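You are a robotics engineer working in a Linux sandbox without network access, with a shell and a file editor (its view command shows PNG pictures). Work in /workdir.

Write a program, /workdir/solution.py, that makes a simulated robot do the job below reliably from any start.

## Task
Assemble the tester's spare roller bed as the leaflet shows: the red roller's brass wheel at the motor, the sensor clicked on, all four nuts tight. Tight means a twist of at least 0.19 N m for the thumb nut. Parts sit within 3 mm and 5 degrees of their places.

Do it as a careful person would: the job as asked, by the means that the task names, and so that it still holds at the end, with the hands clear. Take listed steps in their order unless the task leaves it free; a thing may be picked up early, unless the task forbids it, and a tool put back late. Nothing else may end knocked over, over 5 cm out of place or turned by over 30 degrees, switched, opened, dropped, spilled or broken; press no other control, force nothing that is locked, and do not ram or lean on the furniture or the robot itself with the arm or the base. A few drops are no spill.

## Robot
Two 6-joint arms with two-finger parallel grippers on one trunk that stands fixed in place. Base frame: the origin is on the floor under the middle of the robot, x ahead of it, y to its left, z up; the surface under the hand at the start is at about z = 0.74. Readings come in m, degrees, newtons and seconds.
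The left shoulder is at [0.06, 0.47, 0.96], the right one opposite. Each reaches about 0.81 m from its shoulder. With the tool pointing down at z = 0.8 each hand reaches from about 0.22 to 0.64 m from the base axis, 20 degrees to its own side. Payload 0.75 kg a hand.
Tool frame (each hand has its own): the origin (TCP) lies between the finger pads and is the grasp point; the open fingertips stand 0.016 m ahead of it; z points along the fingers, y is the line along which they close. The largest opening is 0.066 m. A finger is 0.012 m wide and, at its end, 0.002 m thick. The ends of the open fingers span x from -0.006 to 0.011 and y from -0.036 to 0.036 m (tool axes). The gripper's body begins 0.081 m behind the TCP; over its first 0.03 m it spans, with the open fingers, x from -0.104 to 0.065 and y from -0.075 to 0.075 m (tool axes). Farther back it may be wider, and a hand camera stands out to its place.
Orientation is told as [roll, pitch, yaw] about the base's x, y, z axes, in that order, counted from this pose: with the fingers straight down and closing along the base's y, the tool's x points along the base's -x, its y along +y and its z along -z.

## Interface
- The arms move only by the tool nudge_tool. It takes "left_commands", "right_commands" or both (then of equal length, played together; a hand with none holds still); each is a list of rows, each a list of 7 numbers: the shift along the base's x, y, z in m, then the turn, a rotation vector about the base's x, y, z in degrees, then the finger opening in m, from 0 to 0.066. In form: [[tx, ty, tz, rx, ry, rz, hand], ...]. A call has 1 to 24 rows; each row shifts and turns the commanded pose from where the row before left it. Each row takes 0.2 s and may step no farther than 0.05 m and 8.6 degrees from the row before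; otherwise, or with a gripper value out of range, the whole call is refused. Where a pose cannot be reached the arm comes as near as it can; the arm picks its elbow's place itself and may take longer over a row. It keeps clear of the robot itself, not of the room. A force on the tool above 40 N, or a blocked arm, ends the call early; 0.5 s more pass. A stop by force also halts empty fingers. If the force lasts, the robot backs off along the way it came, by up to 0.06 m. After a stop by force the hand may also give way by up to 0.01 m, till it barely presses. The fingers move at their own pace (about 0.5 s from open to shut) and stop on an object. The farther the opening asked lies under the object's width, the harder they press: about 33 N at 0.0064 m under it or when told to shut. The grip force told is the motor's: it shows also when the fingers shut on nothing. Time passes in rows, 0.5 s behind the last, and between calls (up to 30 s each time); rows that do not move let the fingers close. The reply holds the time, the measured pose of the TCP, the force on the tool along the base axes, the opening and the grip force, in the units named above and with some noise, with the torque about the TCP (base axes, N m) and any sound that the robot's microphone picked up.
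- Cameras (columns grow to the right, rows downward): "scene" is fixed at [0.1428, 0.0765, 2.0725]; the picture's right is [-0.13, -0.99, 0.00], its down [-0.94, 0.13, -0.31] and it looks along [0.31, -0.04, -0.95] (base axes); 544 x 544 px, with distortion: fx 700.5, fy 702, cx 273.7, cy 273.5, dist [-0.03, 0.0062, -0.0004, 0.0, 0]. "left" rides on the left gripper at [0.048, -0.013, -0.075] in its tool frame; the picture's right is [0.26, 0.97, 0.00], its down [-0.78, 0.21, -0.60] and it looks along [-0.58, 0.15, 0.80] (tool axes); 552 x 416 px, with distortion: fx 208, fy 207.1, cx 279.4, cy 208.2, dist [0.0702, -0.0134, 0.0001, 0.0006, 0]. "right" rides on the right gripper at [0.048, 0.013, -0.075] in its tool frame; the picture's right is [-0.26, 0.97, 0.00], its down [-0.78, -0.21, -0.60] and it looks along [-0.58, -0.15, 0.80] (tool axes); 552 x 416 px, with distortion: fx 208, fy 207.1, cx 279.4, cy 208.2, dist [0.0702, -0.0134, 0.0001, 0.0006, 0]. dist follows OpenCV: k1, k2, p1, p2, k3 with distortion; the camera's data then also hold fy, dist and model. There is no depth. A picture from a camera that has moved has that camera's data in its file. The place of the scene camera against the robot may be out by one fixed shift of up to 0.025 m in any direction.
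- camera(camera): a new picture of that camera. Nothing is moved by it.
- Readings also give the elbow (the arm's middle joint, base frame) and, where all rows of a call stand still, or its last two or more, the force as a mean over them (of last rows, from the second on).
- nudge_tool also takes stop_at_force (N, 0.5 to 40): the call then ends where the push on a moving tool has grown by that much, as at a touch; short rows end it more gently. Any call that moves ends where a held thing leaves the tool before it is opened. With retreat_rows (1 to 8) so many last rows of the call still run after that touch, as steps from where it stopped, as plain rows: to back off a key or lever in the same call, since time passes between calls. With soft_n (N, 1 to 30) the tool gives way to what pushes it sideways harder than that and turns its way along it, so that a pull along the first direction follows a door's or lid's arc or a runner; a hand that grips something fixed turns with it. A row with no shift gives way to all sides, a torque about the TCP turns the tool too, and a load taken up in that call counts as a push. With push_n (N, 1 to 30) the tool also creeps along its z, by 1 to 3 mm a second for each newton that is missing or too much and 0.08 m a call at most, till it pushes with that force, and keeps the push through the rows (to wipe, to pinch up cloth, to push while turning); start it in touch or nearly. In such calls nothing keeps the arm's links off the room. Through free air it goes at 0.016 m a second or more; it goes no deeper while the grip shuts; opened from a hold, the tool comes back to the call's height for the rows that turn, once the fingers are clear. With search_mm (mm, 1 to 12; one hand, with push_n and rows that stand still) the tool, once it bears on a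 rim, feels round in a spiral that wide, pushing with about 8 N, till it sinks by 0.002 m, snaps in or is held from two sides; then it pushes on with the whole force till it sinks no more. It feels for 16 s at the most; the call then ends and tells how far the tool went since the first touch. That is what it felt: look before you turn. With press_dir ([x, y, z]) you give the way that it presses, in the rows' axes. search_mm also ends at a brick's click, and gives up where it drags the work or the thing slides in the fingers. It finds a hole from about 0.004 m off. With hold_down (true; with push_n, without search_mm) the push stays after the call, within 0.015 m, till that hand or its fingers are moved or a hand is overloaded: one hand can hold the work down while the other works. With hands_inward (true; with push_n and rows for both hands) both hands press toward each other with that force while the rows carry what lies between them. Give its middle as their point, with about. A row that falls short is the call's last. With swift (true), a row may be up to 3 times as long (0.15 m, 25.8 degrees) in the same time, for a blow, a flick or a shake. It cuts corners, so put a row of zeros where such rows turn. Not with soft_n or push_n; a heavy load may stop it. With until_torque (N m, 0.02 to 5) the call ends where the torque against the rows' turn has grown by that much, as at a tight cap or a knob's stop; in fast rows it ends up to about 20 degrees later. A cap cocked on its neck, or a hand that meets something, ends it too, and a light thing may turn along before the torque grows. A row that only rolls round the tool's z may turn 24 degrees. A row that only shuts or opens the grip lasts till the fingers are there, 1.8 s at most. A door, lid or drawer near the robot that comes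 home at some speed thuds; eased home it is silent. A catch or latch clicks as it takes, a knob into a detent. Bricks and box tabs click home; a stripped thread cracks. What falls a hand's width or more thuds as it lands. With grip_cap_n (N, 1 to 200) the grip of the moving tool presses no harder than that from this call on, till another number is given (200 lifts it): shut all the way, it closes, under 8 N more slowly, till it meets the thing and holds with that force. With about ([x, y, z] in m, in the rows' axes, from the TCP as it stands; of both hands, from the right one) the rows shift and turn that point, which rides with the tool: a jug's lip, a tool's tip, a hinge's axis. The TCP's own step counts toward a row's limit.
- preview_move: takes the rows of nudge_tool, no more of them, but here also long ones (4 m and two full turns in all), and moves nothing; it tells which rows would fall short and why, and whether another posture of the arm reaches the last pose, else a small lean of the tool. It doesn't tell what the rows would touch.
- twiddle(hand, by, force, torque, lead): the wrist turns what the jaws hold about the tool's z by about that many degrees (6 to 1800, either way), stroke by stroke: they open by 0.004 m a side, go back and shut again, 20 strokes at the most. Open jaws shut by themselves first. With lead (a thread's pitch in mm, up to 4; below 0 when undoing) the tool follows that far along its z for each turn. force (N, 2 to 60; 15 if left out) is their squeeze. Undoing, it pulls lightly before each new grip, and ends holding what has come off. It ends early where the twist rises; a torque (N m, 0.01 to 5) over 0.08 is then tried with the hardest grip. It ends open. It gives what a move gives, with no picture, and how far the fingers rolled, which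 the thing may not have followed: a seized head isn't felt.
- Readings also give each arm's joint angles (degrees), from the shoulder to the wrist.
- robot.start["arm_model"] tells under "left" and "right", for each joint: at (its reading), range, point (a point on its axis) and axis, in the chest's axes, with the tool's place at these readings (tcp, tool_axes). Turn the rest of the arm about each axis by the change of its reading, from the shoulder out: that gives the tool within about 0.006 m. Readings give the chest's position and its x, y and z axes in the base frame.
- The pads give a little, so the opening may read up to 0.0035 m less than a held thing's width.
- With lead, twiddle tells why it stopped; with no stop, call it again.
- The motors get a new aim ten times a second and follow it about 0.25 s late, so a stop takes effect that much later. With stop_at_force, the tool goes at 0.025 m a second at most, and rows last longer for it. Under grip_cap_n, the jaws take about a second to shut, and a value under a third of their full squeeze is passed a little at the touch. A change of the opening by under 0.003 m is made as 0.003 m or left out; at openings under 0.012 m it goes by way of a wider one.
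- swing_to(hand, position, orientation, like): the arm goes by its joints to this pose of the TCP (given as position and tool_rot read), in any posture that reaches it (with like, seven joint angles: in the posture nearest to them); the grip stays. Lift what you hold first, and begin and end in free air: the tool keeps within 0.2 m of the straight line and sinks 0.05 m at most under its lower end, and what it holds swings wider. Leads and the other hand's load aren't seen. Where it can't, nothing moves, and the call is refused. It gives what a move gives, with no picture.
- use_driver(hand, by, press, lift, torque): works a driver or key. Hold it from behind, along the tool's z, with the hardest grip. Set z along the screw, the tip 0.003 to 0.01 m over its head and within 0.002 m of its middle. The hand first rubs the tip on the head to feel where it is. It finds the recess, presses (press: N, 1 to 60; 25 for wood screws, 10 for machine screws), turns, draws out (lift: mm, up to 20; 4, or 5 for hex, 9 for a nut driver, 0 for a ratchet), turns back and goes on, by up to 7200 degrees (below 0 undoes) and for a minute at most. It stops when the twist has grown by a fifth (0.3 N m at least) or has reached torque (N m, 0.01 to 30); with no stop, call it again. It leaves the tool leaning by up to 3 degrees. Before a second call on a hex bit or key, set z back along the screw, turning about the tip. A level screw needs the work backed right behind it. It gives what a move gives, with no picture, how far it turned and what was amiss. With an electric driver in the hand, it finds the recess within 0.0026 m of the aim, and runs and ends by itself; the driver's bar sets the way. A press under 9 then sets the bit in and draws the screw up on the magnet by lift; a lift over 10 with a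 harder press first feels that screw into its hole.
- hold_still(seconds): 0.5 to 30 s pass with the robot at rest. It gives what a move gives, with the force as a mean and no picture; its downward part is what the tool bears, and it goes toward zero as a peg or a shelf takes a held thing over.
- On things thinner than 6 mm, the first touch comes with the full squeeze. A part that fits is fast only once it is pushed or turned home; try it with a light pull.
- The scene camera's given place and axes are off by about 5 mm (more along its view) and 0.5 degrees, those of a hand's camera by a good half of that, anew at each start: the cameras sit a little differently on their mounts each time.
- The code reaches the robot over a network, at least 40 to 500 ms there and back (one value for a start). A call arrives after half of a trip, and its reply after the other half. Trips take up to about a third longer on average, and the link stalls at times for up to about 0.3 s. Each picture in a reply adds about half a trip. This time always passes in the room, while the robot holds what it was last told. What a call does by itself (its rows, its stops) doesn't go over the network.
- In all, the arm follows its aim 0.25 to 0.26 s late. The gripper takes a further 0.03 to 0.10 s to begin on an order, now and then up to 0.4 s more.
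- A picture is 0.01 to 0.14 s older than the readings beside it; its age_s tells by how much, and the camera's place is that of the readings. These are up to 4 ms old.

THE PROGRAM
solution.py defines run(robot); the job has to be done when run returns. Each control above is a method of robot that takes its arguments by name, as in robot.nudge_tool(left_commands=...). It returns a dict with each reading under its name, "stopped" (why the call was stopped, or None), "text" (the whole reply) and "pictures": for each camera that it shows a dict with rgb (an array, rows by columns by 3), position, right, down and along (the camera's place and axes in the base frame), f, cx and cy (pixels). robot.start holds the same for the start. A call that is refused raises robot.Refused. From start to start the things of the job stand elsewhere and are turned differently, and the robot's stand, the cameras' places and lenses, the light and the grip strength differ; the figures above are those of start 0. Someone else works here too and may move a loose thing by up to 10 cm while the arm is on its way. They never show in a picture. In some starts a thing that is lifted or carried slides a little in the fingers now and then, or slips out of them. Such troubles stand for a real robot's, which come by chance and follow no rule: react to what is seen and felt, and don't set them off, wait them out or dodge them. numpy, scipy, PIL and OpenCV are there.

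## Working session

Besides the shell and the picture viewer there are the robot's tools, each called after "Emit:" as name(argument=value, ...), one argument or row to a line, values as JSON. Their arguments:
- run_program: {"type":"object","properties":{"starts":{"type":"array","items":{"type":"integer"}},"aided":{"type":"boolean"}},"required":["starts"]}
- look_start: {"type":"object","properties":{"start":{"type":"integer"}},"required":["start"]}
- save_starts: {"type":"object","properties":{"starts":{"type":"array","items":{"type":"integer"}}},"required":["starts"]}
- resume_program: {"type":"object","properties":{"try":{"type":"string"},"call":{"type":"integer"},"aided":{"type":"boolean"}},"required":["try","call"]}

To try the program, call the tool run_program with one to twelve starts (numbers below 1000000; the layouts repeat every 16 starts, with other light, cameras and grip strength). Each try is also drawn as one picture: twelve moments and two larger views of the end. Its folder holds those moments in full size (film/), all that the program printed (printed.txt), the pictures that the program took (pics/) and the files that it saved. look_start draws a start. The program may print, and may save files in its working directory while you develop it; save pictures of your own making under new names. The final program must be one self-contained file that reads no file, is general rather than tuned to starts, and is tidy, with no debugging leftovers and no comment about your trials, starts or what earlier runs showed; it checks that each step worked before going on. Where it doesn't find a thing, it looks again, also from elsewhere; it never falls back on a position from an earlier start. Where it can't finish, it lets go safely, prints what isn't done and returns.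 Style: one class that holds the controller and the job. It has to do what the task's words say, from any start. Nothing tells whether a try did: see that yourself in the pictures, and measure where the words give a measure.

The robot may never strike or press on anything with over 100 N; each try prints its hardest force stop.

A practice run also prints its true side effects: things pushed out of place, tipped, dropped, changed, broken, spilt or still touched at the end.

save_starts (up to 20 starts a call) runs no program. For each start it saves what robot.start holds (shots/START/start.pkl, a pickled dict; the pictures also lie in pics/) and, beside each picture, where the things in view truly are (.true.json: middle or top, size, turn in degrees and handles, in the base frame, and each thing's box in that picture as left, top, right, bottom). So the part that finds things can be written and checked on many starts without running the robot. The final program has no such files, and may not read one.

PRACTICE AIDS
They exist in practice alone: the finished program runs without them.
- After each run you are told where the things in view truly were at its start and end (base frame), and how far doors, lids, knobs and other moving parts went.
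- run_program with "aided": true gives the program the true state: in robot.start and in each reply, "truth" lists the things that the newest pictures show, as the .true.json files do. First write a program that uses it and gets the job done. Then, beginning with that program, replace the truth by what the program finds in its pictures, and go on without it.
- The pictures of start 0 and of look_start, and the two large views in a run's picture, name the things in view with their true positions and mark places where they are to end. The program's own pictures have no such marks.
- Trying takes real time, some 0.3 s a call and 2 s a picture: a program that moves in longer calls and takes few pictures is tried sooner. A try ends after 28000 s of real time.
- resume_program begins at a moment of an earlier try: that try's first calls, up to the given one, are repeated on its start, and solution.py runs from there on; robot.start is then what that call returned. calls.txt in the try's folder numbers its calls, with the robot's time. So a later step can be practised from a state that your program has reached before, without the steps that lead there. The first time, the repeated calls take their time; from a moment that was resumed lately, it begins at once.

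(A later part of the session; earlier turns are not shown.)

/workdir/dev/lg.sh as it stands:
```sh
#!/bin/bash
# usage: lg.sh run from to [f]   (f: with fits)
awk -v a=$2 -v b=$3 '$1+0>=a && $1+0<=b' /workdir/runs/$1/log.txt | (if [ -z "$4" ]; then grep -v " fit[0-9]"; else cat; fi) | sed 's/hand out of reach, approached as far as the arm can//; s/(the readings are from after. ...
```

```bash
cd /workdir && dev/lg.sh 037_start28 165 305 | grep -v "find_frame" | cut -c1-170; dev/lg.sh 037_start28 400 523 | grep -v "run_nut\|wring" | cut -c1-150
```

```text
169 pick right [ 631.46 -225.98 751.95] tilt 0 lean 24 roll -24 yaw 88
177 SETBACK in pick : the clamp bar wasn't gripped
177 recover t327
183 spot_parts -> scene cbar(538 -294 1.62) cbar(649 -222 1.53) tnut(360 -235 1.82) tnut(307 -231 1.80) tnut(526 -158 1.44) tnut(536 -133 1.25)
183 fit_part ==== clamp bar [ 0. 61.] t336
187 pick right [ 537.13 -290.19 758.21] tilt 1 lean 17 roll -1 yaw 112
193 pick -> 0.0154 [-0.74 0. -0.77 -0.01 0.07 -0.11]
205 lower -> True [ 0.9 0.09 0.25 0.39 -0.11 -0.01] lean 18 roll -0 yaw -0 [-4.1, -10.3, -1.4]
206 lower -> True [ 0.45 0.33 2.17 0.47 -0.12 -0.03] lean 18 roll -0 yaw -0 [-3.6, -9.5, -1.0]
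207 looks_seated -> True
210 fit_part ==== clamp bar [ 0. -61.] t387
214 pick right [ 655.58 -227.1 751.13] tilt 0 lean 17 roll -12 yaw 91
223 pick -> 0.0173 [-0.61 -0.91 -4.3 0.61 0.25 -0.18]
223 free_place -> [ 0.46 -0.41 0.76] lean 18 roll -13 yaw -27
224 STOPPED stopped in row 4 (right hand): the force on the tool passed its limit at 40 N 
226 SETBACK in move : stopped in row 4 (right hand): the force on the tool passed its limit at 40 N 
226 recover t419
229 free_place -> [ 0.48 -0.4 0.76] lean 18 roll -13 yaw 3
238 spot_parts -> scene cbar(637 -228 1.41) tnut(360 -235 1.82) tnut(307 -231 1.79)
238 fit_part ==== clamp bar [ 0. -61.] t440
241 pick right [ 643.05 -238.13 750.18] tilt 1 lean 12 roll -12 yaw 88
250 pick -> 0.0173 [-1.35 -0.74 -3.48 0.67 0.11 -0.13]
250 free_place -> [ 0.44 -0.42 0.76] lean 13 roll -13 yaw 0
251 STOPPED stopped in row 5 (right hand): the force on the tool passed its limit at 40 N 
253 SETBACK in move : stopped in row 5 (right hand): the force on the tool passed its limit at 40 N 
253 recover t473
256 free_place -> [ 0.44 -0.42 0.76] lean 13 roll -13 yaw 0
265 spot_parts -> scene cbar(651 -245 1.74) tnut(360 -235 1.82) tnut(307 -231 1.80)
265 fit_part ==== clamp bar [ 0. -61.] t495
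268 pick right [ 655.63 -251.47 752.5 ] tilt 0 lean 17 roll -12 yaw 88
277 pick -> 0.0151 [ 1.2 -0.08 -0.37 0.24 0.04 0.26]
277 free_place -> [ 0.34 -0.41 0.76] lean 17 roll -12 yaw -28
286 spot_parts -> scene cbar(339 -413 1.56) tnut(360 -235 1.81) tnut(307 -231 1.80)
289 pick right [ 339.23 -420.39 750.51] tilt 0 lean 0 roll -0 yaw -31
295 pick -> 0.0151 [ 0.43 -0. 0.03 0.04 0.09 -0.09]
302 lower -> False [ 0.91 1.53 5.55 0.49 -0.35 -0.33] lean 0 roll 0 yaw -0 [-1.1, 0.3, 9.9]
403 screw_down -> turned 2145
403 fit_part ==== thumb nut [-98. 61.] t748
407 pick right [ 306.42 -234.23 753.76] tilt 0 lean 0 roll -0 yaw 50
413 pick -> 0.0247 [-0.99 0.57 -0.19 0.16 0.07 0.15]
424 lower -> True [-0.15 0.11 0.22 0.13 0. 0.03] lean 0 roll 0 yaw 75 [0.9, 2.1, -0.3]
426 holds_fast -> False
429 lower -> True [ 0.09 -0.23 -0.5 -0.19 0.15 0.05] lean 1 roll -0 yaw 75 [2.4, 4.1, 2.9]
431 holds_fast -> True
434 screw_down ==== t806
500 screw_down -> turned 2108
500 fit_part ==== thumb nut [ 98. -61.] t930
503 spot_parts -> scene
505 spot_parts -> right
507 spot_parts -> right
509 spot_parts -> right
511 spot_parts -> right tnut(574 -169 1.35)
514 pick right [ 575.32 -170.05 755.05] tilt 0 lean 8 roll -0 yaw 25
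523 pick -> 0.023 [ 2.54 2.54 -6.66 0.37 -0.64 -0.04]
```

```bash
cd /workdir; ls; wc -l src/*; cat src/a_geometry* src/b_models*
```

```text
dev
pics
runs
shots
solution.py
src
start0
  112 src/a_geometry.py
  165 src/b_models.py
  184 src/c_vision.py
  101 src/c_wide.py
   88 src/d_kinds.py
  296 src/m_robot.py
   57 src/m_seek.py
  124 src/n_pull.py
  231 src/o_handle.py
  129 src/p_nuts.py
 1487 total
"""Assembles the spare roller bed: sensor, four rollers, two clamp bars, four thumb nuts.

Parts are located by fitting their edges to the pictures. The bed's frame also serves as the
calibration target for both arms and the scene camera. Poses are 4 x 4 matrices in metres.
"""
from itertools import product
from types import SimpleNamespace as Record

import cv2
import numpy as np
from scipy.spatial import ConvexHull
from scipy.spatial.transform import Rotation

MM = 0.001
TABLE = 0.74
PLATE_TOP = TABLE + 13 * MM
REACH_AHEAD = 0.2, 0.71
DOWN = np.diag([-1.0, 1.0, -1.0])
UP = np.array([0.0, 0.0, 1.0])


# Poses

def pose(p=(0, 0, 0), R=None):
    T = np.eye(4)
    T[:3, 3] = p
    if R is not None:
        T[:3, :3] = R
    return T


def turn(vector):
    return cv2.Rodrigues(np.array(vector, float))[0]


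def yawed(angle):
    return turn([0, 0, angle])


def heading(v):
    return np.arctan2(v[1], v[0])


def wrap(angle, period=2 * np.pi):
    return (angle + period / 2) % period - period / 2


def unit(v):
    return v / (np.linalg.norm(v, axis=-1, keepdims=True) + 1e-15)


def squared_up(axes):
    """The rotation whose columns are nearest to these axes."""
    u, _, vt = np.linalg.svd(np.transpose(axes))
    return u @ vt


def inv(T):
    return pose(-T[:3, :3].T @ T[:3, 3], T[:3, :3].T)


def carry(T, points):
    return np.asarray(points, float) @ T[:3, :3].T + T[:3, 3]


def twist(x):
    return pose(x[:3], turn(x[3:]))


def untwist(T):
    return np.r_[T[:3, 3], Rotation.from_matrix(T[:3, :3]).as_rotvec()]


def gap(A, B):
    """The shift and the turn, in base axes, that lead from pose A to pose B."""
    return untwist(pose(B[:3, 3] - A[:3, 3], B[:3, :3] @ A[:3, :3].T))


def spread(mm, degrees, about=None):
    """Covariance of a pose that is uncertain along and about the axes of `about`."""
    sigma = np.r_[np.broadcast_to(mm, 3) * MM, np.radians(np.broadcast_to(degrees, 3))]
    A = np.eye(6)
    if about is not None:
        A[:3, :3] = A[3:, 3:] = about[:3, :3]
        A[:3, 3:] = np.cross(about[:3, 3], about[:3, :3].T).T
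    return A @ np.diag(sigma ** 2) @ A.T


def forward(arm, q):
    """The tool's pose and Jacobian at joint angles q."""
    R, t, axes, points = np.eye(3), np.zeros(3), [], []
    for axis, point, angle in zip(arm.axes, arm.points, q - arm.zero):
        axes.append(R @ axis)
        points.append(R @ point + t)
        R = R @ turn(axis * angle)
        t = points[-1] - R @ point
    T = pose(t, R) @ arm.home
    return T, np.vstack([np.cross(axes, T[:3, 3] - points).T, np.transpose(axes)])


def inverse(arm, goal, q):
    """The joint angles next to q that bring the tool to the goal."""
    for _ in range(30):
        T, J = forward(arm, q)
        error = gap(T, goal)
        if np.abs(error).max() < 1e-6:
            break
        step = np.linalg.solve(J.T @ J + 1e-6 * np.eye(6), J.T @ error)
        q = q + step * min(1, 0.4 / np.abs(step).max())
    return q


# Shapes, given in millimetres: edge samples to match, and convex solids that hide them

def new_shape(step):
    return Record(step=step, points=[], tangents=[], rods=[], solids=[])


def between(a, b, count):
    return a + np.outer((np.arange(count) + 0.5) / count, b - a)


def add_line(shape, a, b):
    a, b = np.array(a, float), np.array(b, float)
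    count = max(1, round(np.linalg.norm(b - a) / shape.step))
    shape.points += list(between(a, b, count))
    shape.tangents += [unit(b - a)] * count


def add_prism(shape, outline, depth):
    near = np.array(outline, float)
    far = near + depth
    for i in range(len(near)):
        add_line(shape, near[i - 1], near[i])
        add_line(shape, far[i - 1], far[i])
        add_line(shape, near[i], far[i])


def add_box(shape, xs, ys, zs):
    add_prism(shape, [(xs[i], ys[j], zs[0]) for i, j in ((0, 0), (1, 0), (1, 1), (0, 1))],
              (0, 0, zs[1] - zs[0]))
    shape.solids.append(list(product(xs, ys, zs)))


def circle(centre, axis, radius, count):
    u = unit(np.cross(axis, (1.0, 0, 0)))
    angles = 2 * np.pi * (np.arange(count) + 0.5) / count
    spokes = np.outer(np.cos(angles), u) + np.outer(np.sin(angles), np.cross(axis, u))
    return centre + radius * spokes, np.cross(axis, spokes)


def add_circle(shape, centre, radius, axis=UP):
    points, tangents = circle(centre, axis, radius, max(16, int(2 * np.pi * radius / shape.step)))
    shape.points += list(points)
    shape.tangents += list(tangents)


def add_rod(shape, a, b, radius):
    a, b = np.array(a, float), np.array(b, float)
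    axis = unit(b - a)
    for end in (a, b):
        add_circle(shape, end, radius, axis)
    count = max(2, int(np.linalg.norm(b - a) / shape.step))
    shape.rods.append((between(a, b, count) * MM, axis, radius * MM))
    shape.solids.append(np.vstack([circle(end, axis, radius, 12)[0] for end in (a, b)]))


def with_planes(shape):
    faces = [np.unique(ConvexHull(solid).equations.round(7), axis=0) for solid in shape.solids]
    most = max(map(len, faces))
    shape.planes = np.array([f[np.arange(most) % len(f)] for f in faces], np.float32)
    return shape


def finished(shape):
    shape.points, shape.tangents = np.array(shape.points) * MM, np.array(shape.tangents)
    shape.solids = [np.array(solid) * MM for solid in shape.solids]
    return with_planes(shape)


def joined(placed):
    """One shape made of finished shapes, each at its pose."""
    return with_planes(Record(
        points=np.vstack([carry(T, shape.points) for shape, T in placed]),
        tangents=np.vstack([shape.tangents @ T[:3, :3].T for shape, T in placed]),
        rods=[(carry(T, spine), T[:3, :3] @ axis, radius)
              for shape, T in placed for spine, axis, radius in shape.rods],
        solids=[carry(T, solid) for shape, T in placed for solid in shape.solids]))


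RAIL_Y, RAIL_TOP, STUD_X, STUD_TOP, AXLE_Z = 61, 27, 98, 47, 18.7
NOTCHES = (-67, -33, 33, 67)
SENSOR_HEIGHT, BAR_HEIGHT, NUT_HEIGHT, THREAD_PITCH = 23.3, 11.6, 15, 1.25


def frame_shape():
    """Origin on the plate under the sensor's peg; the motor is at -x on the +y side."""
    shape = new_shape(3)
    add_box(shape, (-113.7, 113.7), (-77, 113.7), (-11, 0))
    sides = [-110] + [x + s * 8.45 for x in NOTCHES for s in (-1, 1)] + [110]
    teeth = [[(a, 10.6), (a, 25.2), (a + 1.4, RAIL_TOP), (b - 1.4, RAIL_TOP), (b, 25.2), (b, 10.6)]
             for a, b in zip(sides[::2], sides[1::2])]
    foot = [(sides[-1], 0), (sides[0], 0)]
    for y in (-RAIL_Y, RAIL_Y):
        add_prism(shape, [(x, y - 8, z) for x, z in foot + sum(teeth, [])[1:-1]], (0, 16, 0))
        for outline in teeth + [foot + [teeth[0][0], teeth[-1][-1]]]:
            shape.solids.append([(x, y + s, z) for x, z in outline for s in (-8, 8)])
        for x in (-STUD_X, STUD_X):
            add_rod(shape, (x, y, RAIL_TOP), (x, y, STUD_TOP - 0.9), 3.75)
            add_circle(shape, (x, y, STUD_TOP + 0.1), 2.95)
    add_box(shape, (-3.9, 3.9), (-7, 7), (0, 6.1))
    add_box(shape, (-3, 3), (-6, 6), (6.1, 8))
    add_rod(shape, (-86.2, 82.9, 19), (-86.2, 110.9, 19), 11.8)
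    add_rod(shape, (-86.2, 71.8, 19), (-86.2, 80.2, 19), 5.3)
    return finished(shape)


def sensor_shape():
    """Origin in the middle of the top."""
    shape = new_shape(2)
    add_box(shape, (-9.7, 9.7), (-14.8, 14.8), (-SENSOR_HEIGHT, 0))
    for y in (-7, 7):
        add_circle(shape, (0, y, 0.55), 3.25)
    return finished(shape)


def roller_shape(wheel):
    """Origin in the middle of the body, the axis along y, the brass wheel at +y."""
    shape = new_shape(3)
    add_rod(shape, (0, -51.3, 0), (0, 51.3, 0), 9.95)
    for s in (-1, 1):
        add_rod(shape, (0, s * 55.05, 0), (0, s * 62.8, 0), 7.9)
    if wheel:
        add_rod(shape, (0, 71.8, 0), (0, 79.6, 0), 12.1)
    return finished(shape)


def bar_shape():
    """Origin in the middle of the top, the length along x."""
    shape = new_shape(4)
    add_box(shape, (-109.9, 109.9), (-8, 8), (-BAR_HEIGHT, 0))
    for x in (-STUD_X, STUD_X):
        add_circle(shape, (x, 0, 0), 4.55)
    return finished(shape)


def nut_shape():
    """Origin in the middle of the top; the narrow collar is underneath."""
    shape = new_shape(2)
    add_rod(shape, (0, 0, -10), (0, 0, 0), 12.6)
    add_rod(shape, (0, 0, -NUT_HEIGHT), (0, 0, -10), 8)
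    add_circle(shape, (0, 0, 0), 4.15)
    return finished(shape)


def finger_shape(opening):
    """Both fingers in the tool's frame."""
    tip, heel = (9.1, 0.4, 17), (-0.7, 0, 15.8)
    bend, root, back = (-10.4, 2.7, -10.8), (-22.8, 6.1, -45.3), (18.2, 23.6, -31.5)
    apex, kink, corner = (2.5, 2.05, -1.5), (9.8, 5.4, -37), (-16.9, 7.3, -55.6)
    edges = ((tip, heel), (heel, bend), (bend, root), (tip, back), (apex, kink), (apex, corner),
             ((2, 7.5, -55.6), corner))
    wedge = [tip, heel, bend, root, back, (18, 5, -31.5), (-24, 7, -58), (-10, 24, -31.5)]
    knuckle = [(x, y, z) for x, z in ((18, -31), (24, -37), (26, -46), (22, -54), (0, -50))
               for y in (6, 28)]
    base = list(product((-24, 18), (7, 30), (-56, -72)))
    shape = new_shape(2.5)
    for side in (-1, 1):
        def placed(points):
            return (np.array(points) + (0, opening / MM / 2, 0)) * (1, side, 1)
        for edge in edges:
            a, b = placed(edge)
            add_line(shape, a, a + (b - a) * (0.8 if edge[1] is back else 1))
        shape.solids += [placed(solid) for solid in (wedge, knuckle, base)]
    return finished(shape)
```

```bash
cd /workdir; cat src/c_vision* src/c_wide* src/d_kinds*
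```

```text
# Fitting a shape's edges to a picture

def make_view(picture):
    rgb = np.asarray(picture["rgb"])
    axes = [picture[name] for name in ("right", "down", "along")]
    return Record(
        T=pose(picture["position"], squared_up(axes)), rgb=rgb,
        image=cv2.GaussianBlur(np.sqrt(rgb.astype(np.float32) / 255 + 0.02), (0, 0), 0.6),
        focus=np.array([picture["f"], picture.get("fy", picture["f"])]),
        centre=np.array([picture["cx"], picture["cy"]]),
        distortion=picture.get("dist", (0, 0, 0, 0, 0)), free=np.ones(rgb.shape[:2], bool))


def project(view, points):
    depth = np.maximum(points[..., 2], MM)
    x, y = points[..., 0] / depth, points[..., 1] / depth
    r = np.minimum(x * x + y * y, 3.3)
    k1, k2, p1, p2, k3 = view.distortion
    gain = 1 + r * (k1 + r * (k2 + r * k3))
    bent = [x * gain + 2 * p1 * x * y + p2 * (r + 2 * x * x),
            y * gain + p1 * (r + 2 * y * y) + 2 * p2 * x * y]
    return np.stack(bent, -1) * view.focus + view.centre


def sample(image, pixels):
    pixels = pixels.astype(np.float32)
    return cv2.remap(image, pixels[..., 0], pixels[..., 1], cv2.INTER_LINEAR,
                     borderMode=cv2.BORDER_REPLICATE)


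def is_free(view, pixels):
    height, width = view.free.shape
    u, v = np.moveaxis(np.rint(np.clip(pixels, 0, (width - 1, height - 1))).astype(int), -1, 0)
    return (u > 2) & (u < width - 3) & (v > 2) & (v < height - 3) & view.free[v, u]


def cover(view, shape, T):
    """Marks what a shape hides in the view, so that nothing is matched there."""
    mask = np.zeros(view.free.shape, np.uint8)
    for solid in shape.solids:
        corners = carry(T, solid)
        points = np.vstack([corners, ((corners[:, None] + corners) / 2).reshape(-1, 3)])
        pixels = project(view, points[points[:, 2] > 5 * MM]).clip(-2000, 2000)
        if len(pixels) > 2:
            cv2.fillConvexPoly(mask, cv2.convexHull(np.rint(pixels).astype(np.int32)), 1)
    view.free = view.free & (cv2.dilate(mask, np.ones((7, 7), np.uint8)) == 0)


def hidden(shape, eye, points):
    """Which points lie behind one of the shape's solids, seen from the eye."""
    normals, offsets = shape.planes[..., :3].reshape(-1, 3), shape.planes[..., 3].ravel() + 1e-4
    a = normals @ eye.astype(np.float32) + offsets
    b = points.astype(np.float32) @ normals.T + offsets
    with np.errstate(divide="ignore", invalid="ignore"):
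        t = a / (a - b)
    size = (len(points),) + shape.planes.shape[:2]
    enter = np.where(a > 0, np.where(b > 0, 2, t), 0).reshape(size).max(2)
    leave = np.where((a <= 0) & (b > 0), t, 1).reshape(size).min(2)
    return (enter < leave).any(1)


def visible_edges(shape, T, others=()):
    """Edge samples of a shape at T in the camera; `others` are shapes in its own frame."""
    eye = inv(T)[:3, 3]
    points, tangents = [shape.points], [shape.tangents]
    for spine, axis, radius in shape.rods:
        sight = eye - spine[0]
        sight -= axis * (sight @ axis)
        ratio = radius / max(np.linalg.norm(sight), radius)
        if ratio < 0.8:
            side = np.cross(axis, unit(sight)) * np.sqrt(1 - ratio ** 2)
            points += [spine + radius * (unit(sight) * ratio + s * side) for s in (-1, 1)]
            tangents.append(np.tile(axis, (2 * len(spine), 1)))
    points, tangents = np.concatenate(points), np.concatenate(tangents)
    for other, place in [(shape, pose()), *others]:
        back = inv(place)
        seen = ~hidden(other, carry(back, eye), carry(back, points))
        points, tangents = points[seen], tangents[seen]
    return points, tangents


def in_picture(view, T, points, tangents):
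    """The samples that show in the view, with their pixels and edge normals."""
    ahead = carry(T, points)
    pixels = project(view, ahead)
    along = project(view, ahead + 1e-4 * tangents @ T[:3, :3].T) - pixels
    long_enough = np.linalg.norm(along, axis=1) * ahead[:, 2] > 0.2e-4 * view.focus[0]
    shown = is_free(view, pixels) & (ahead[:, 2] > 0.015) & long_enough
    return points[shown], pixels[shown], unit(along[shown])[:, ::-1] * (-1, 1)


def match_edges(view, pixels, normals, sigma):
    """For each sample, the offset of the likeliest edge along its normal, and its weight."""
    reach = np.ceil(2.5 * sigma) + 2
    steps = np.arange(-reach, reach + 0.1, 0.5)
    lines = pixels[:, None] + normals[:, None] * steps[:, None]
    along = (normals[:, ::-1] * (1, -1))[:, None]
    profile = sum(sample(view.image, lines + k * along) for k in (-1, 0, 1)) / 3
    slope = np.linalg.norm(profile[:, 2:] - profile[:, :-2], axis=2)
    a, b, c = slope[:, :-2], slope[:, 1:-1], slope[:, 2:]
    offset = steps[2:-2] + 0.25 * (a - c) / np.minimum(a - 2 * b + c, -1e-9)
    weight = ((b >= a) & (b > c)) * b * b / (b * b + 0.025 ** 2)
    weight = weight * np.exp(-0.5 * (offset / sigma) ** 2)
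    best = np.arange(len(pixels)), weight.argmax(1)
    return offset[best], weight[best]


def refine(view, shape, T, guess, doubt, others=(), sigmas=(3, 2, 1.5, 1, 0.7, 0.7)):
    """Pulls the pose T onto the nearest edges, held back by the guess and its covariance."""
    prior = np.linalg.inv(doubt)
    for i, sigma in enumerate(sigmas):
        if i % 2 == 0:
            edges = visible_edges(shape, T, others)
        points, pixels, normals = in_picture(view, T, *edges)
        if len(points) < 10:
            return Record(T=T, information=0 * prior, score=0, support=0)
        offset, weight = match_edges(view, pixels, normals, sigma)
        moved = project(view, carry(T, points[:, None] + 1e-5 * np.eye(3))) - pixels[:, None]
        slope = np.einsum("nkj,nj->nk", moved, normals) * 1e5
        J = np.c_[slope, np.cross(points, slope)]
        weighted = J.T * weight / (2 * sigma) ** 2
        pull = weighted @ offset - prior @ untwist(inv(guess) @ T)
        T = T @ twist(np.linalg.solve(weighted @ J + prior, pull))
    return Record(T=T, information=weighted @ J, score=weight.mean(), support=weight.sum())


def evidence(fit):
    """Edges found less edges missed: compares fits that show different amounts of a shape."""
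    return fit.support * (1 - 0.33 / max(fit.score, 0.01))


def edge_maps(image, free, blur, floor=0.025):
    """Edge strength in eight directions, widened by `blur` pixels."""
    gx, gy = (cv2.Sobel(image, cv2.CV_32F, k, 1 - k, scale=1 / 8) for k in (1, 0))
    xx, yy, xy = (gx * gx).sum(2), (gy * gy).sum(2), (gx * gy).sum(2)
    strength = (xx + yy) / (xx + yy + floor ** 2) * free
    double_angle = np.arctan2(2 * xy, xx - yy)
    maps = []
    for k in range(8):
        edges = (strength * np.exp(4 * np.cos(double_angle - k * np.pi / 4) - 4)).astype(np.float32)
        edges = cv2.dilate(edges, np.ones((blur // 2 * 2 + 1,) * 2, np.uint8))
        edges = cv2.GaussianBlur(edges, (0, 0), blur / 2)
        maps.append(edges - 0.7 * cv2.GaussianBlur(edges, (0, 0), 3 * blur))
    return np.array(maps)


def direction_of(normals):
    return np.rint(heading(normals.T) * 8 / np.pi).astype(int) % 8


def search(view, shape, guess, doubt, others=(), keep=5):
    """The best fit of a shape among poses drawn around the guess."""
    random = np.random.default_rng(0)
    points, _, normals = in_picture(view, guess, *visible_edges(shape, guess, others))
    fits = [refine(view, shape, guess, guess, doubt, others)]
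    if len(points) < 10:
        return fits[0]
    chosen = random.permutation(len(points))[:250]
    points, directions = points[chosen], direction_of(normals[chosen])
    maps, root = edge_maps(view.image, view.free, 4), np.linalg.cholesky(doubt)

    def rate(draws):
        x = draws @ root.T
        turned = points @ Rotation.from_rotvec(x[:, 3:]).as_matrix().transpose(0, 2, 1)
        pixels = project(view, carry(guess, turned + x[:, None, :3]))
        at = np.rint(pixels.clip(0, np.subtract(view.free.shape[::-1], 1))).astype(int)
        return maps[directions, at[..., 1], at[..., 0]].mean(1) - 0.002 * (draws ** 2).sum(1)

    draws = random.normal(size=(3000, 6)) * 1.2
    for scatter, best in ((0.3, 60), (0.12, 30)):
        draws = draws[np.argsort(-rate(draws))[:best]]
        brood = draws[:, None] + random.normal(size=(best, 40, 6)) * scatter
        brood[:, 0] = draws
        draws = brood[np.arange(best), rate(brood.reshape(-1, 6)).reshape(best, 40).argmax(1)]
    tried = [project(view, carry(fits[0].T, points))]
    for draw in draws[np.argsort(-rate(draws))]:
        T = guess @ twist(root @ draw)
        pixels = project(view, carry(T, points))
        if len(fits) <= keep and all(np.abs(pixels - p).sum(1).mean() > 3 for p in tried):
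            tried.append(pixels)
            fits.append(refine(view, shape, T, guess, doubt, others))
    return max(fits, key=lambda fit: fit.support * fit.score)


# Spotting things anywhere on the table, in a view laid flat on a grid

CELL = 2 * MM
GRID = np.stack(np.broadcast_arrays(np.arange(0.17, 0.8, CELL), np.arange(-0.62, 0.56, CELL)[:, None],
                                    TABLE + 0.016), -1)


def tints(view):
    """Red and blue against green, and brightness, as logarithms relative to the table's white."""
    red, green, blue = np.moveaxis(np.log(view.rgb.astype(np.float32) + 8), -1, 0)
    tint = np.stack([red - green, blue - green, (red + green + blue) / 3], -1)
    seen = tint[view.free]
    pale = (np.abs(seen[:, :2]).sum(1) < 0.5) & (seen[:, 2] >= np.median(seen[:, 2]))
    return tint - np.median(seen[pale] if pale.any() else seen, 0)


def flatten(view):
    pixels = project(view, carry(inv(view.T), GRID))
    free = is_free(view, pixels)
    return Record(edges=edge_maps(sample(view.image, pixels), free, 2), free=free,
                  tints=sample(tints(view), pixels))


def outline_of(shape, count):
    """Points around the main solid as seen from above, and their normals, as complex numbers."""
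    corners = shape.solids[0][:, :2].round(6)
    corners = corners[ConvexHull(corners).vertices] @ (1, 1j)
    sides = np.roll(corners, -1) - corners
    ends = np.cumsum(abs(sides))
    along = (np.arange(count) + 0.5) / count * ends[-1]
    i = np.searchsorted(ends, along)
    return corners[i] + sides[i] * (1 - (ends[i] - along) / abs(sides[i])), sides[i] * 1j


def likeness(flat, tint, tolerance):
    return np.exp(-0.5 * (((flat.tints - tint) / tolerance) ** 2).sum(-1)) * flat.free


def sweep(flat, kind, most):
    """The places where a kind's outline and colour match best: rows of score, x, y, yaw."""
    outline, normals = outline_of(kind.shape, 48)
    inner = outline.mean() + 0.7 * (outline[::2] - outline.mean())
    size, pad = flat.free.shape, 90
    maps = np.r_[flat.edges, [likeness(flat, *kind.tint)]].astype(np.float32)
    maps = np.pad(maps, ((0, 0), (pad, pad), (pad, pad)))
    best, best_yaw = np.zeros(size, np.float32), np.zeros(size)
    for yaw in np.arange(0, np.pi, min(0.2, 4.5 * MM / abs(outline).max())):
        channels = np.r_[np.rint((np.angle(normals) + yaw) * 8 / np.pi) % 8, [8] * len(inner)]
        cells = (np.r_[outline, inner] - outline.mean()) * np.exp(1j * yaw) / CELL + pad * (1 + 1j)
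        score = np.zeros(size, np.float32)
        for k, i, j in np.rint([channels, cells.imag, cells.real]).astype(int).T:
            score += maps[k, i:i + size[0], j:j + size[1]]
        best_yaw[score > best] = yaw
        best = np.maximum(best, score)
    best[(GRID[..., 0] < REACH_AHEAD[0]) | (GRID[..., 0] > REACH_AHEAD[1])] = 0
    places = []
    for _ in range(most):
        cell = np.unravel_index(best.argmax(), size)
        places.append((best[cell] / len(outline), *GRID[cell][:2], best_yaw[cell]))
        local = ((GRID - GRID[cell])[..., :2] @ (1, 1j)) * np.exp(-1j * best_yaw[cell])
        best[(abs(local.real) < 1.3 * np.ptp(outline.real) / 2 + 0.005)
             & (abs(local.imag) < 1.3 * np.ptp(outline.imag) / 2 + 0.005)] = 0
    return places


def runs_on(view, shape, T):
    """How clearly a shape's long edges go on past one of its ends, as a mat's or a table's do."""
    points, tangents = visible_edges(shape, T)
    scores = []
    for side in (-1, 1):
        end = (abs(tangents[:, 0]) > 0.9) & (side * points[:, 0] > 0.068)
        _, pixels, normals = in_picture(view, T, points[end] + (side * 0.05, 0, 0), tangents[end])
        scores.append(match_edges(view, pixels, normals, 0.7)[1].mean() if len(pixels) else 0.3)
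    return max(scores)


def spot(view, flat, kind, most):
    """The likeliest things of a kind in a view; a good one has a merit of 1.4 or more."""
    found = []
    for match, x, y, yaw in sweep(flat, kind, most):
        footing = pose((x, y, TABLE), yawed(yaw))
        guesses = [inv(view.T) @ footing @ stance for stance in kind.stances]
        fits = [refine(view, kind.shape, T, T, spread(3, kind.tilt)) for T in guesses]
        fit = max(fits, key=lambda fit: fit.score)
        merit = match + fit.score + (0.1 - runs_on(view, kind.shape, fit.T) / 2 if kind is BAR else 0)
        found.append(Record(kind=kind, footing=footing, T=view.T @ fit.T, merit=merit))
    return found


def tray_points(flat):
    """Points along the rims of the yellow trays, and others that mark the ground they cover."""
    yellow = (likeness(flat, *TRAY_TINT) > 0.2).astype(np.uint8)
    for operation, size in ((cv2.MORPH_CLOSE, 15), (cv2.MORPH_OPEN, 25)):
        yellow = cv2.morphologyEx(yellow, operation, np.ones((size, size), np.uint8))
    trays = np.zeros_like(yellow)
    for contour in cv2.findContours(yellow, cv2.RETR_EXTERNAL, cv2.CHAIN_APPROX_SIMPLE)[0]:
        cv2.fillConvexPoly(trays, cv2.convexHull(contour), 1)
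    rims = trays > cv2.erode(trays, np.ones((3, 3), np.uint8))
    return np.r_[GRID[rims][::2] - UP * 0.003, GRID[::8, ::8][trays[::8, ::8] > 0] - UP * 0.03]


# The kinds of part. A grip is the tool's pose in the part's frame: `grips` serve to fit the part,
# `rough_grips` only to lay it down elsewhere, in one of its `rests`. `stances` are the ways it may
# be found lying, `alike` the turns that leave it the same, `tilt` its angles' doubt in degrees, and
# `lengthwise` how far (mm) a close view may correct it: a bar's ends don't show from close by.

def turned(yaw=0, pitch=0, roll=0):
    roll, pitch, yaw = np.radians([roll, pitch, yaw])
    return pose(R=yawed(yaw) @ turn((roll, 0, 0)) @ turn((0, pitch, 0)))


def grip_at(tips, yaw, pitch=0, roll=0):
    """The grip whose lower fingertip corner is at this height (mm); angles in degrees."""
    height = tips + 6 * abs(np.sin(np.radians(pitch)))
    return pose(UP * height * MM) @ turned(yaw, pitch, roll) @ pose((0, 0, 0.016), DOWN)


def lying(shape, T, height):
    """The turned pose T, centred over the origin and resting on a support this high (mm)."""
    main, everything = carry(T, shape.solids[0]), carry(T, np.vstack(shape.solids))
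    return pose((*-main.mean(0)[:2], height * MM - everything[:, 2].min())) @ T


def width_in(shape, grip):
    return np.ptp(carry(inv(grip), shape.solids[0])[:, 1])


def frame_kind():
    shape = frame_shape()
    return Record(name="frame", shape=shape, tint=((-0.26, 0.06, -0.5), (0.12, 0.1, 0.35)),
                  stances=[lying(shape, turned(yaw), 2) for yaw in (0, 180)], tilt=(0.5, 0.5, 2))


def sensor_kind():
    shape = sensor_shape()
    grips = [grip_at(-15, yaw, pitch) for yaw in (90, -90) for pitch in range(-24, 25, 8)]
    return Record(name="sensor", shape=shape, tint=((-0.27, 0.53, -0.53), (0.2, 0.2, 0.4)),
                  stances=[lying(shape, pose(), 2)], tilt=(1, 1, 8), alike=[pose(), turned(180)],
                  grips=grips, rough_grips=grips, rests=[(pose(), 0)], gape=16 * MM, lengthwise=2)


def roller_kind(name, wheel, tint):
    shape = roller_shape(wheel)
    grips = [pose((0, 0.006 * wheel, 0)) @ grip_at(0, yaw, pitch, roll) @ pose((0, 0, 0.008))
             for yaw in (-90, 90) for pitch in range(-30, 31, 6) for roll in (-12, 0, 12)]
    stances = [pose(UP * 0.016) @ turned(yaw) for yaw in ((0, 180) if wheel else (0,))]
    alike = [turned(yaw, pitch) for yaw in ((0,) if wheel else (0, 180)) for pitch in range(-24, 25, 4)]
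    return Record(name=name, shape=shape, tint=tint, stances=stances, tilt=(1.5, 0.01, 5),
                  alike=alike, grips=grips, rough_grips=grips, rests=[(pose(), 0)], gape=14 * MM, lengthwise=2)


def bar_kind():
    shape = bar_shape()
    on_edge = pose(UP * -BAR_HEIGHT / 2 * MM) @ turned(roll=90)
    leans = list(product((0, 180), range(-36, 37, 12), range(-24, 25, 6)))
    rough_grips = ([grip_at(-7.5, *lean) for lean in leans]
                   + [on_edge @ grip_at(-2, *lean) for lean in leans])
    rests = [(turned(roll=roll), cost)
             for roll, cost in ((0, 0), (-40, 0), (-140, 0), (-90, 20))]
    return Record(name="clamp bar", shape=shape, tint=((-0.01, 0.06, -0.08), (0.08, 0.1, 0.4)),
                  stances=[lying(shape, pose(), 8), lying(shape, turned(roll=-90), 2)],
                  tilt=(0.5, 2, 3), alike=[pose(), turned(180)],
                  grips=[grip_at(-8.5, yaw, pitch) for yaw in (0, 180) for pitch in range(-30, 31, 6)],
                  rough_grips=rough_grips, rests=rests, gape=13 * MM, lengthwise=0.6)


def nut_kind():
    shape = nut_shape()
    yaws = range(0, 360, 15)
    grips = [grip_at(-11, yaw, pitch) for yaw in yaws for pitch in range(-32, 33, 8)]
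    return Record(name="thumb nut", shape=shape, tint=((0.18, -0.7, -0.4), (0.2, 0.3, 0.6)),
                  stances=[lying(shape, pose(), 2)], tilt=(1, 1, 0.01),
                  alike=[turned(yaw) for yaw in yaws],
                  grips=grips, rough_grips=grips, rests=[(pose(), 0)], gape=12 * MM, lengthwise=2)


FRAME, SENSOR, BAR, NUT = frame_kind(), sensor_kind(), bar_kind(), nut_kind()
DRIVE_ROLLER = roller_kind("red roller", True, ((1, -0.07, -0.7), (0.25, 0.2, 0.4)))
IDLE_ROLLER = roller_kind("idle roller", False, ((0.02, 0.04, -1.1), (0.12, 0.12, 0.3)))
TRAY_TINT = (0.16, -0.72, -0.35), (0.12, 0.2, 0.35)

STUDS = np.array([(x, y, STUD_TOP) for x in (-STUD_X, STUD_X) for y in (-RAIL_Y, RAIL_Y)]) * MM
LEAFLET = [(kind, pose(np.multiply(place, MM))) for kind, place in (
    (SENSOR, (0, 0, SENSOR_HEIGHT)),
    (DRIVE_ROLLER, (NOTCHES[0], 0, AXLE_Z)),
    *((IDLE_ROLLER, (x, 0, AXLE_Z)) for x in NOTCHES[1:]),
    *((BAR, (0, y, RAIL_TOP + BAR_HEIGHT)) for y in (RAIL_Y, -RAIL_Y)),
    *((NUT, stud / MM + UP * NUT_HEIGHT) for stud in STUDS))]
```

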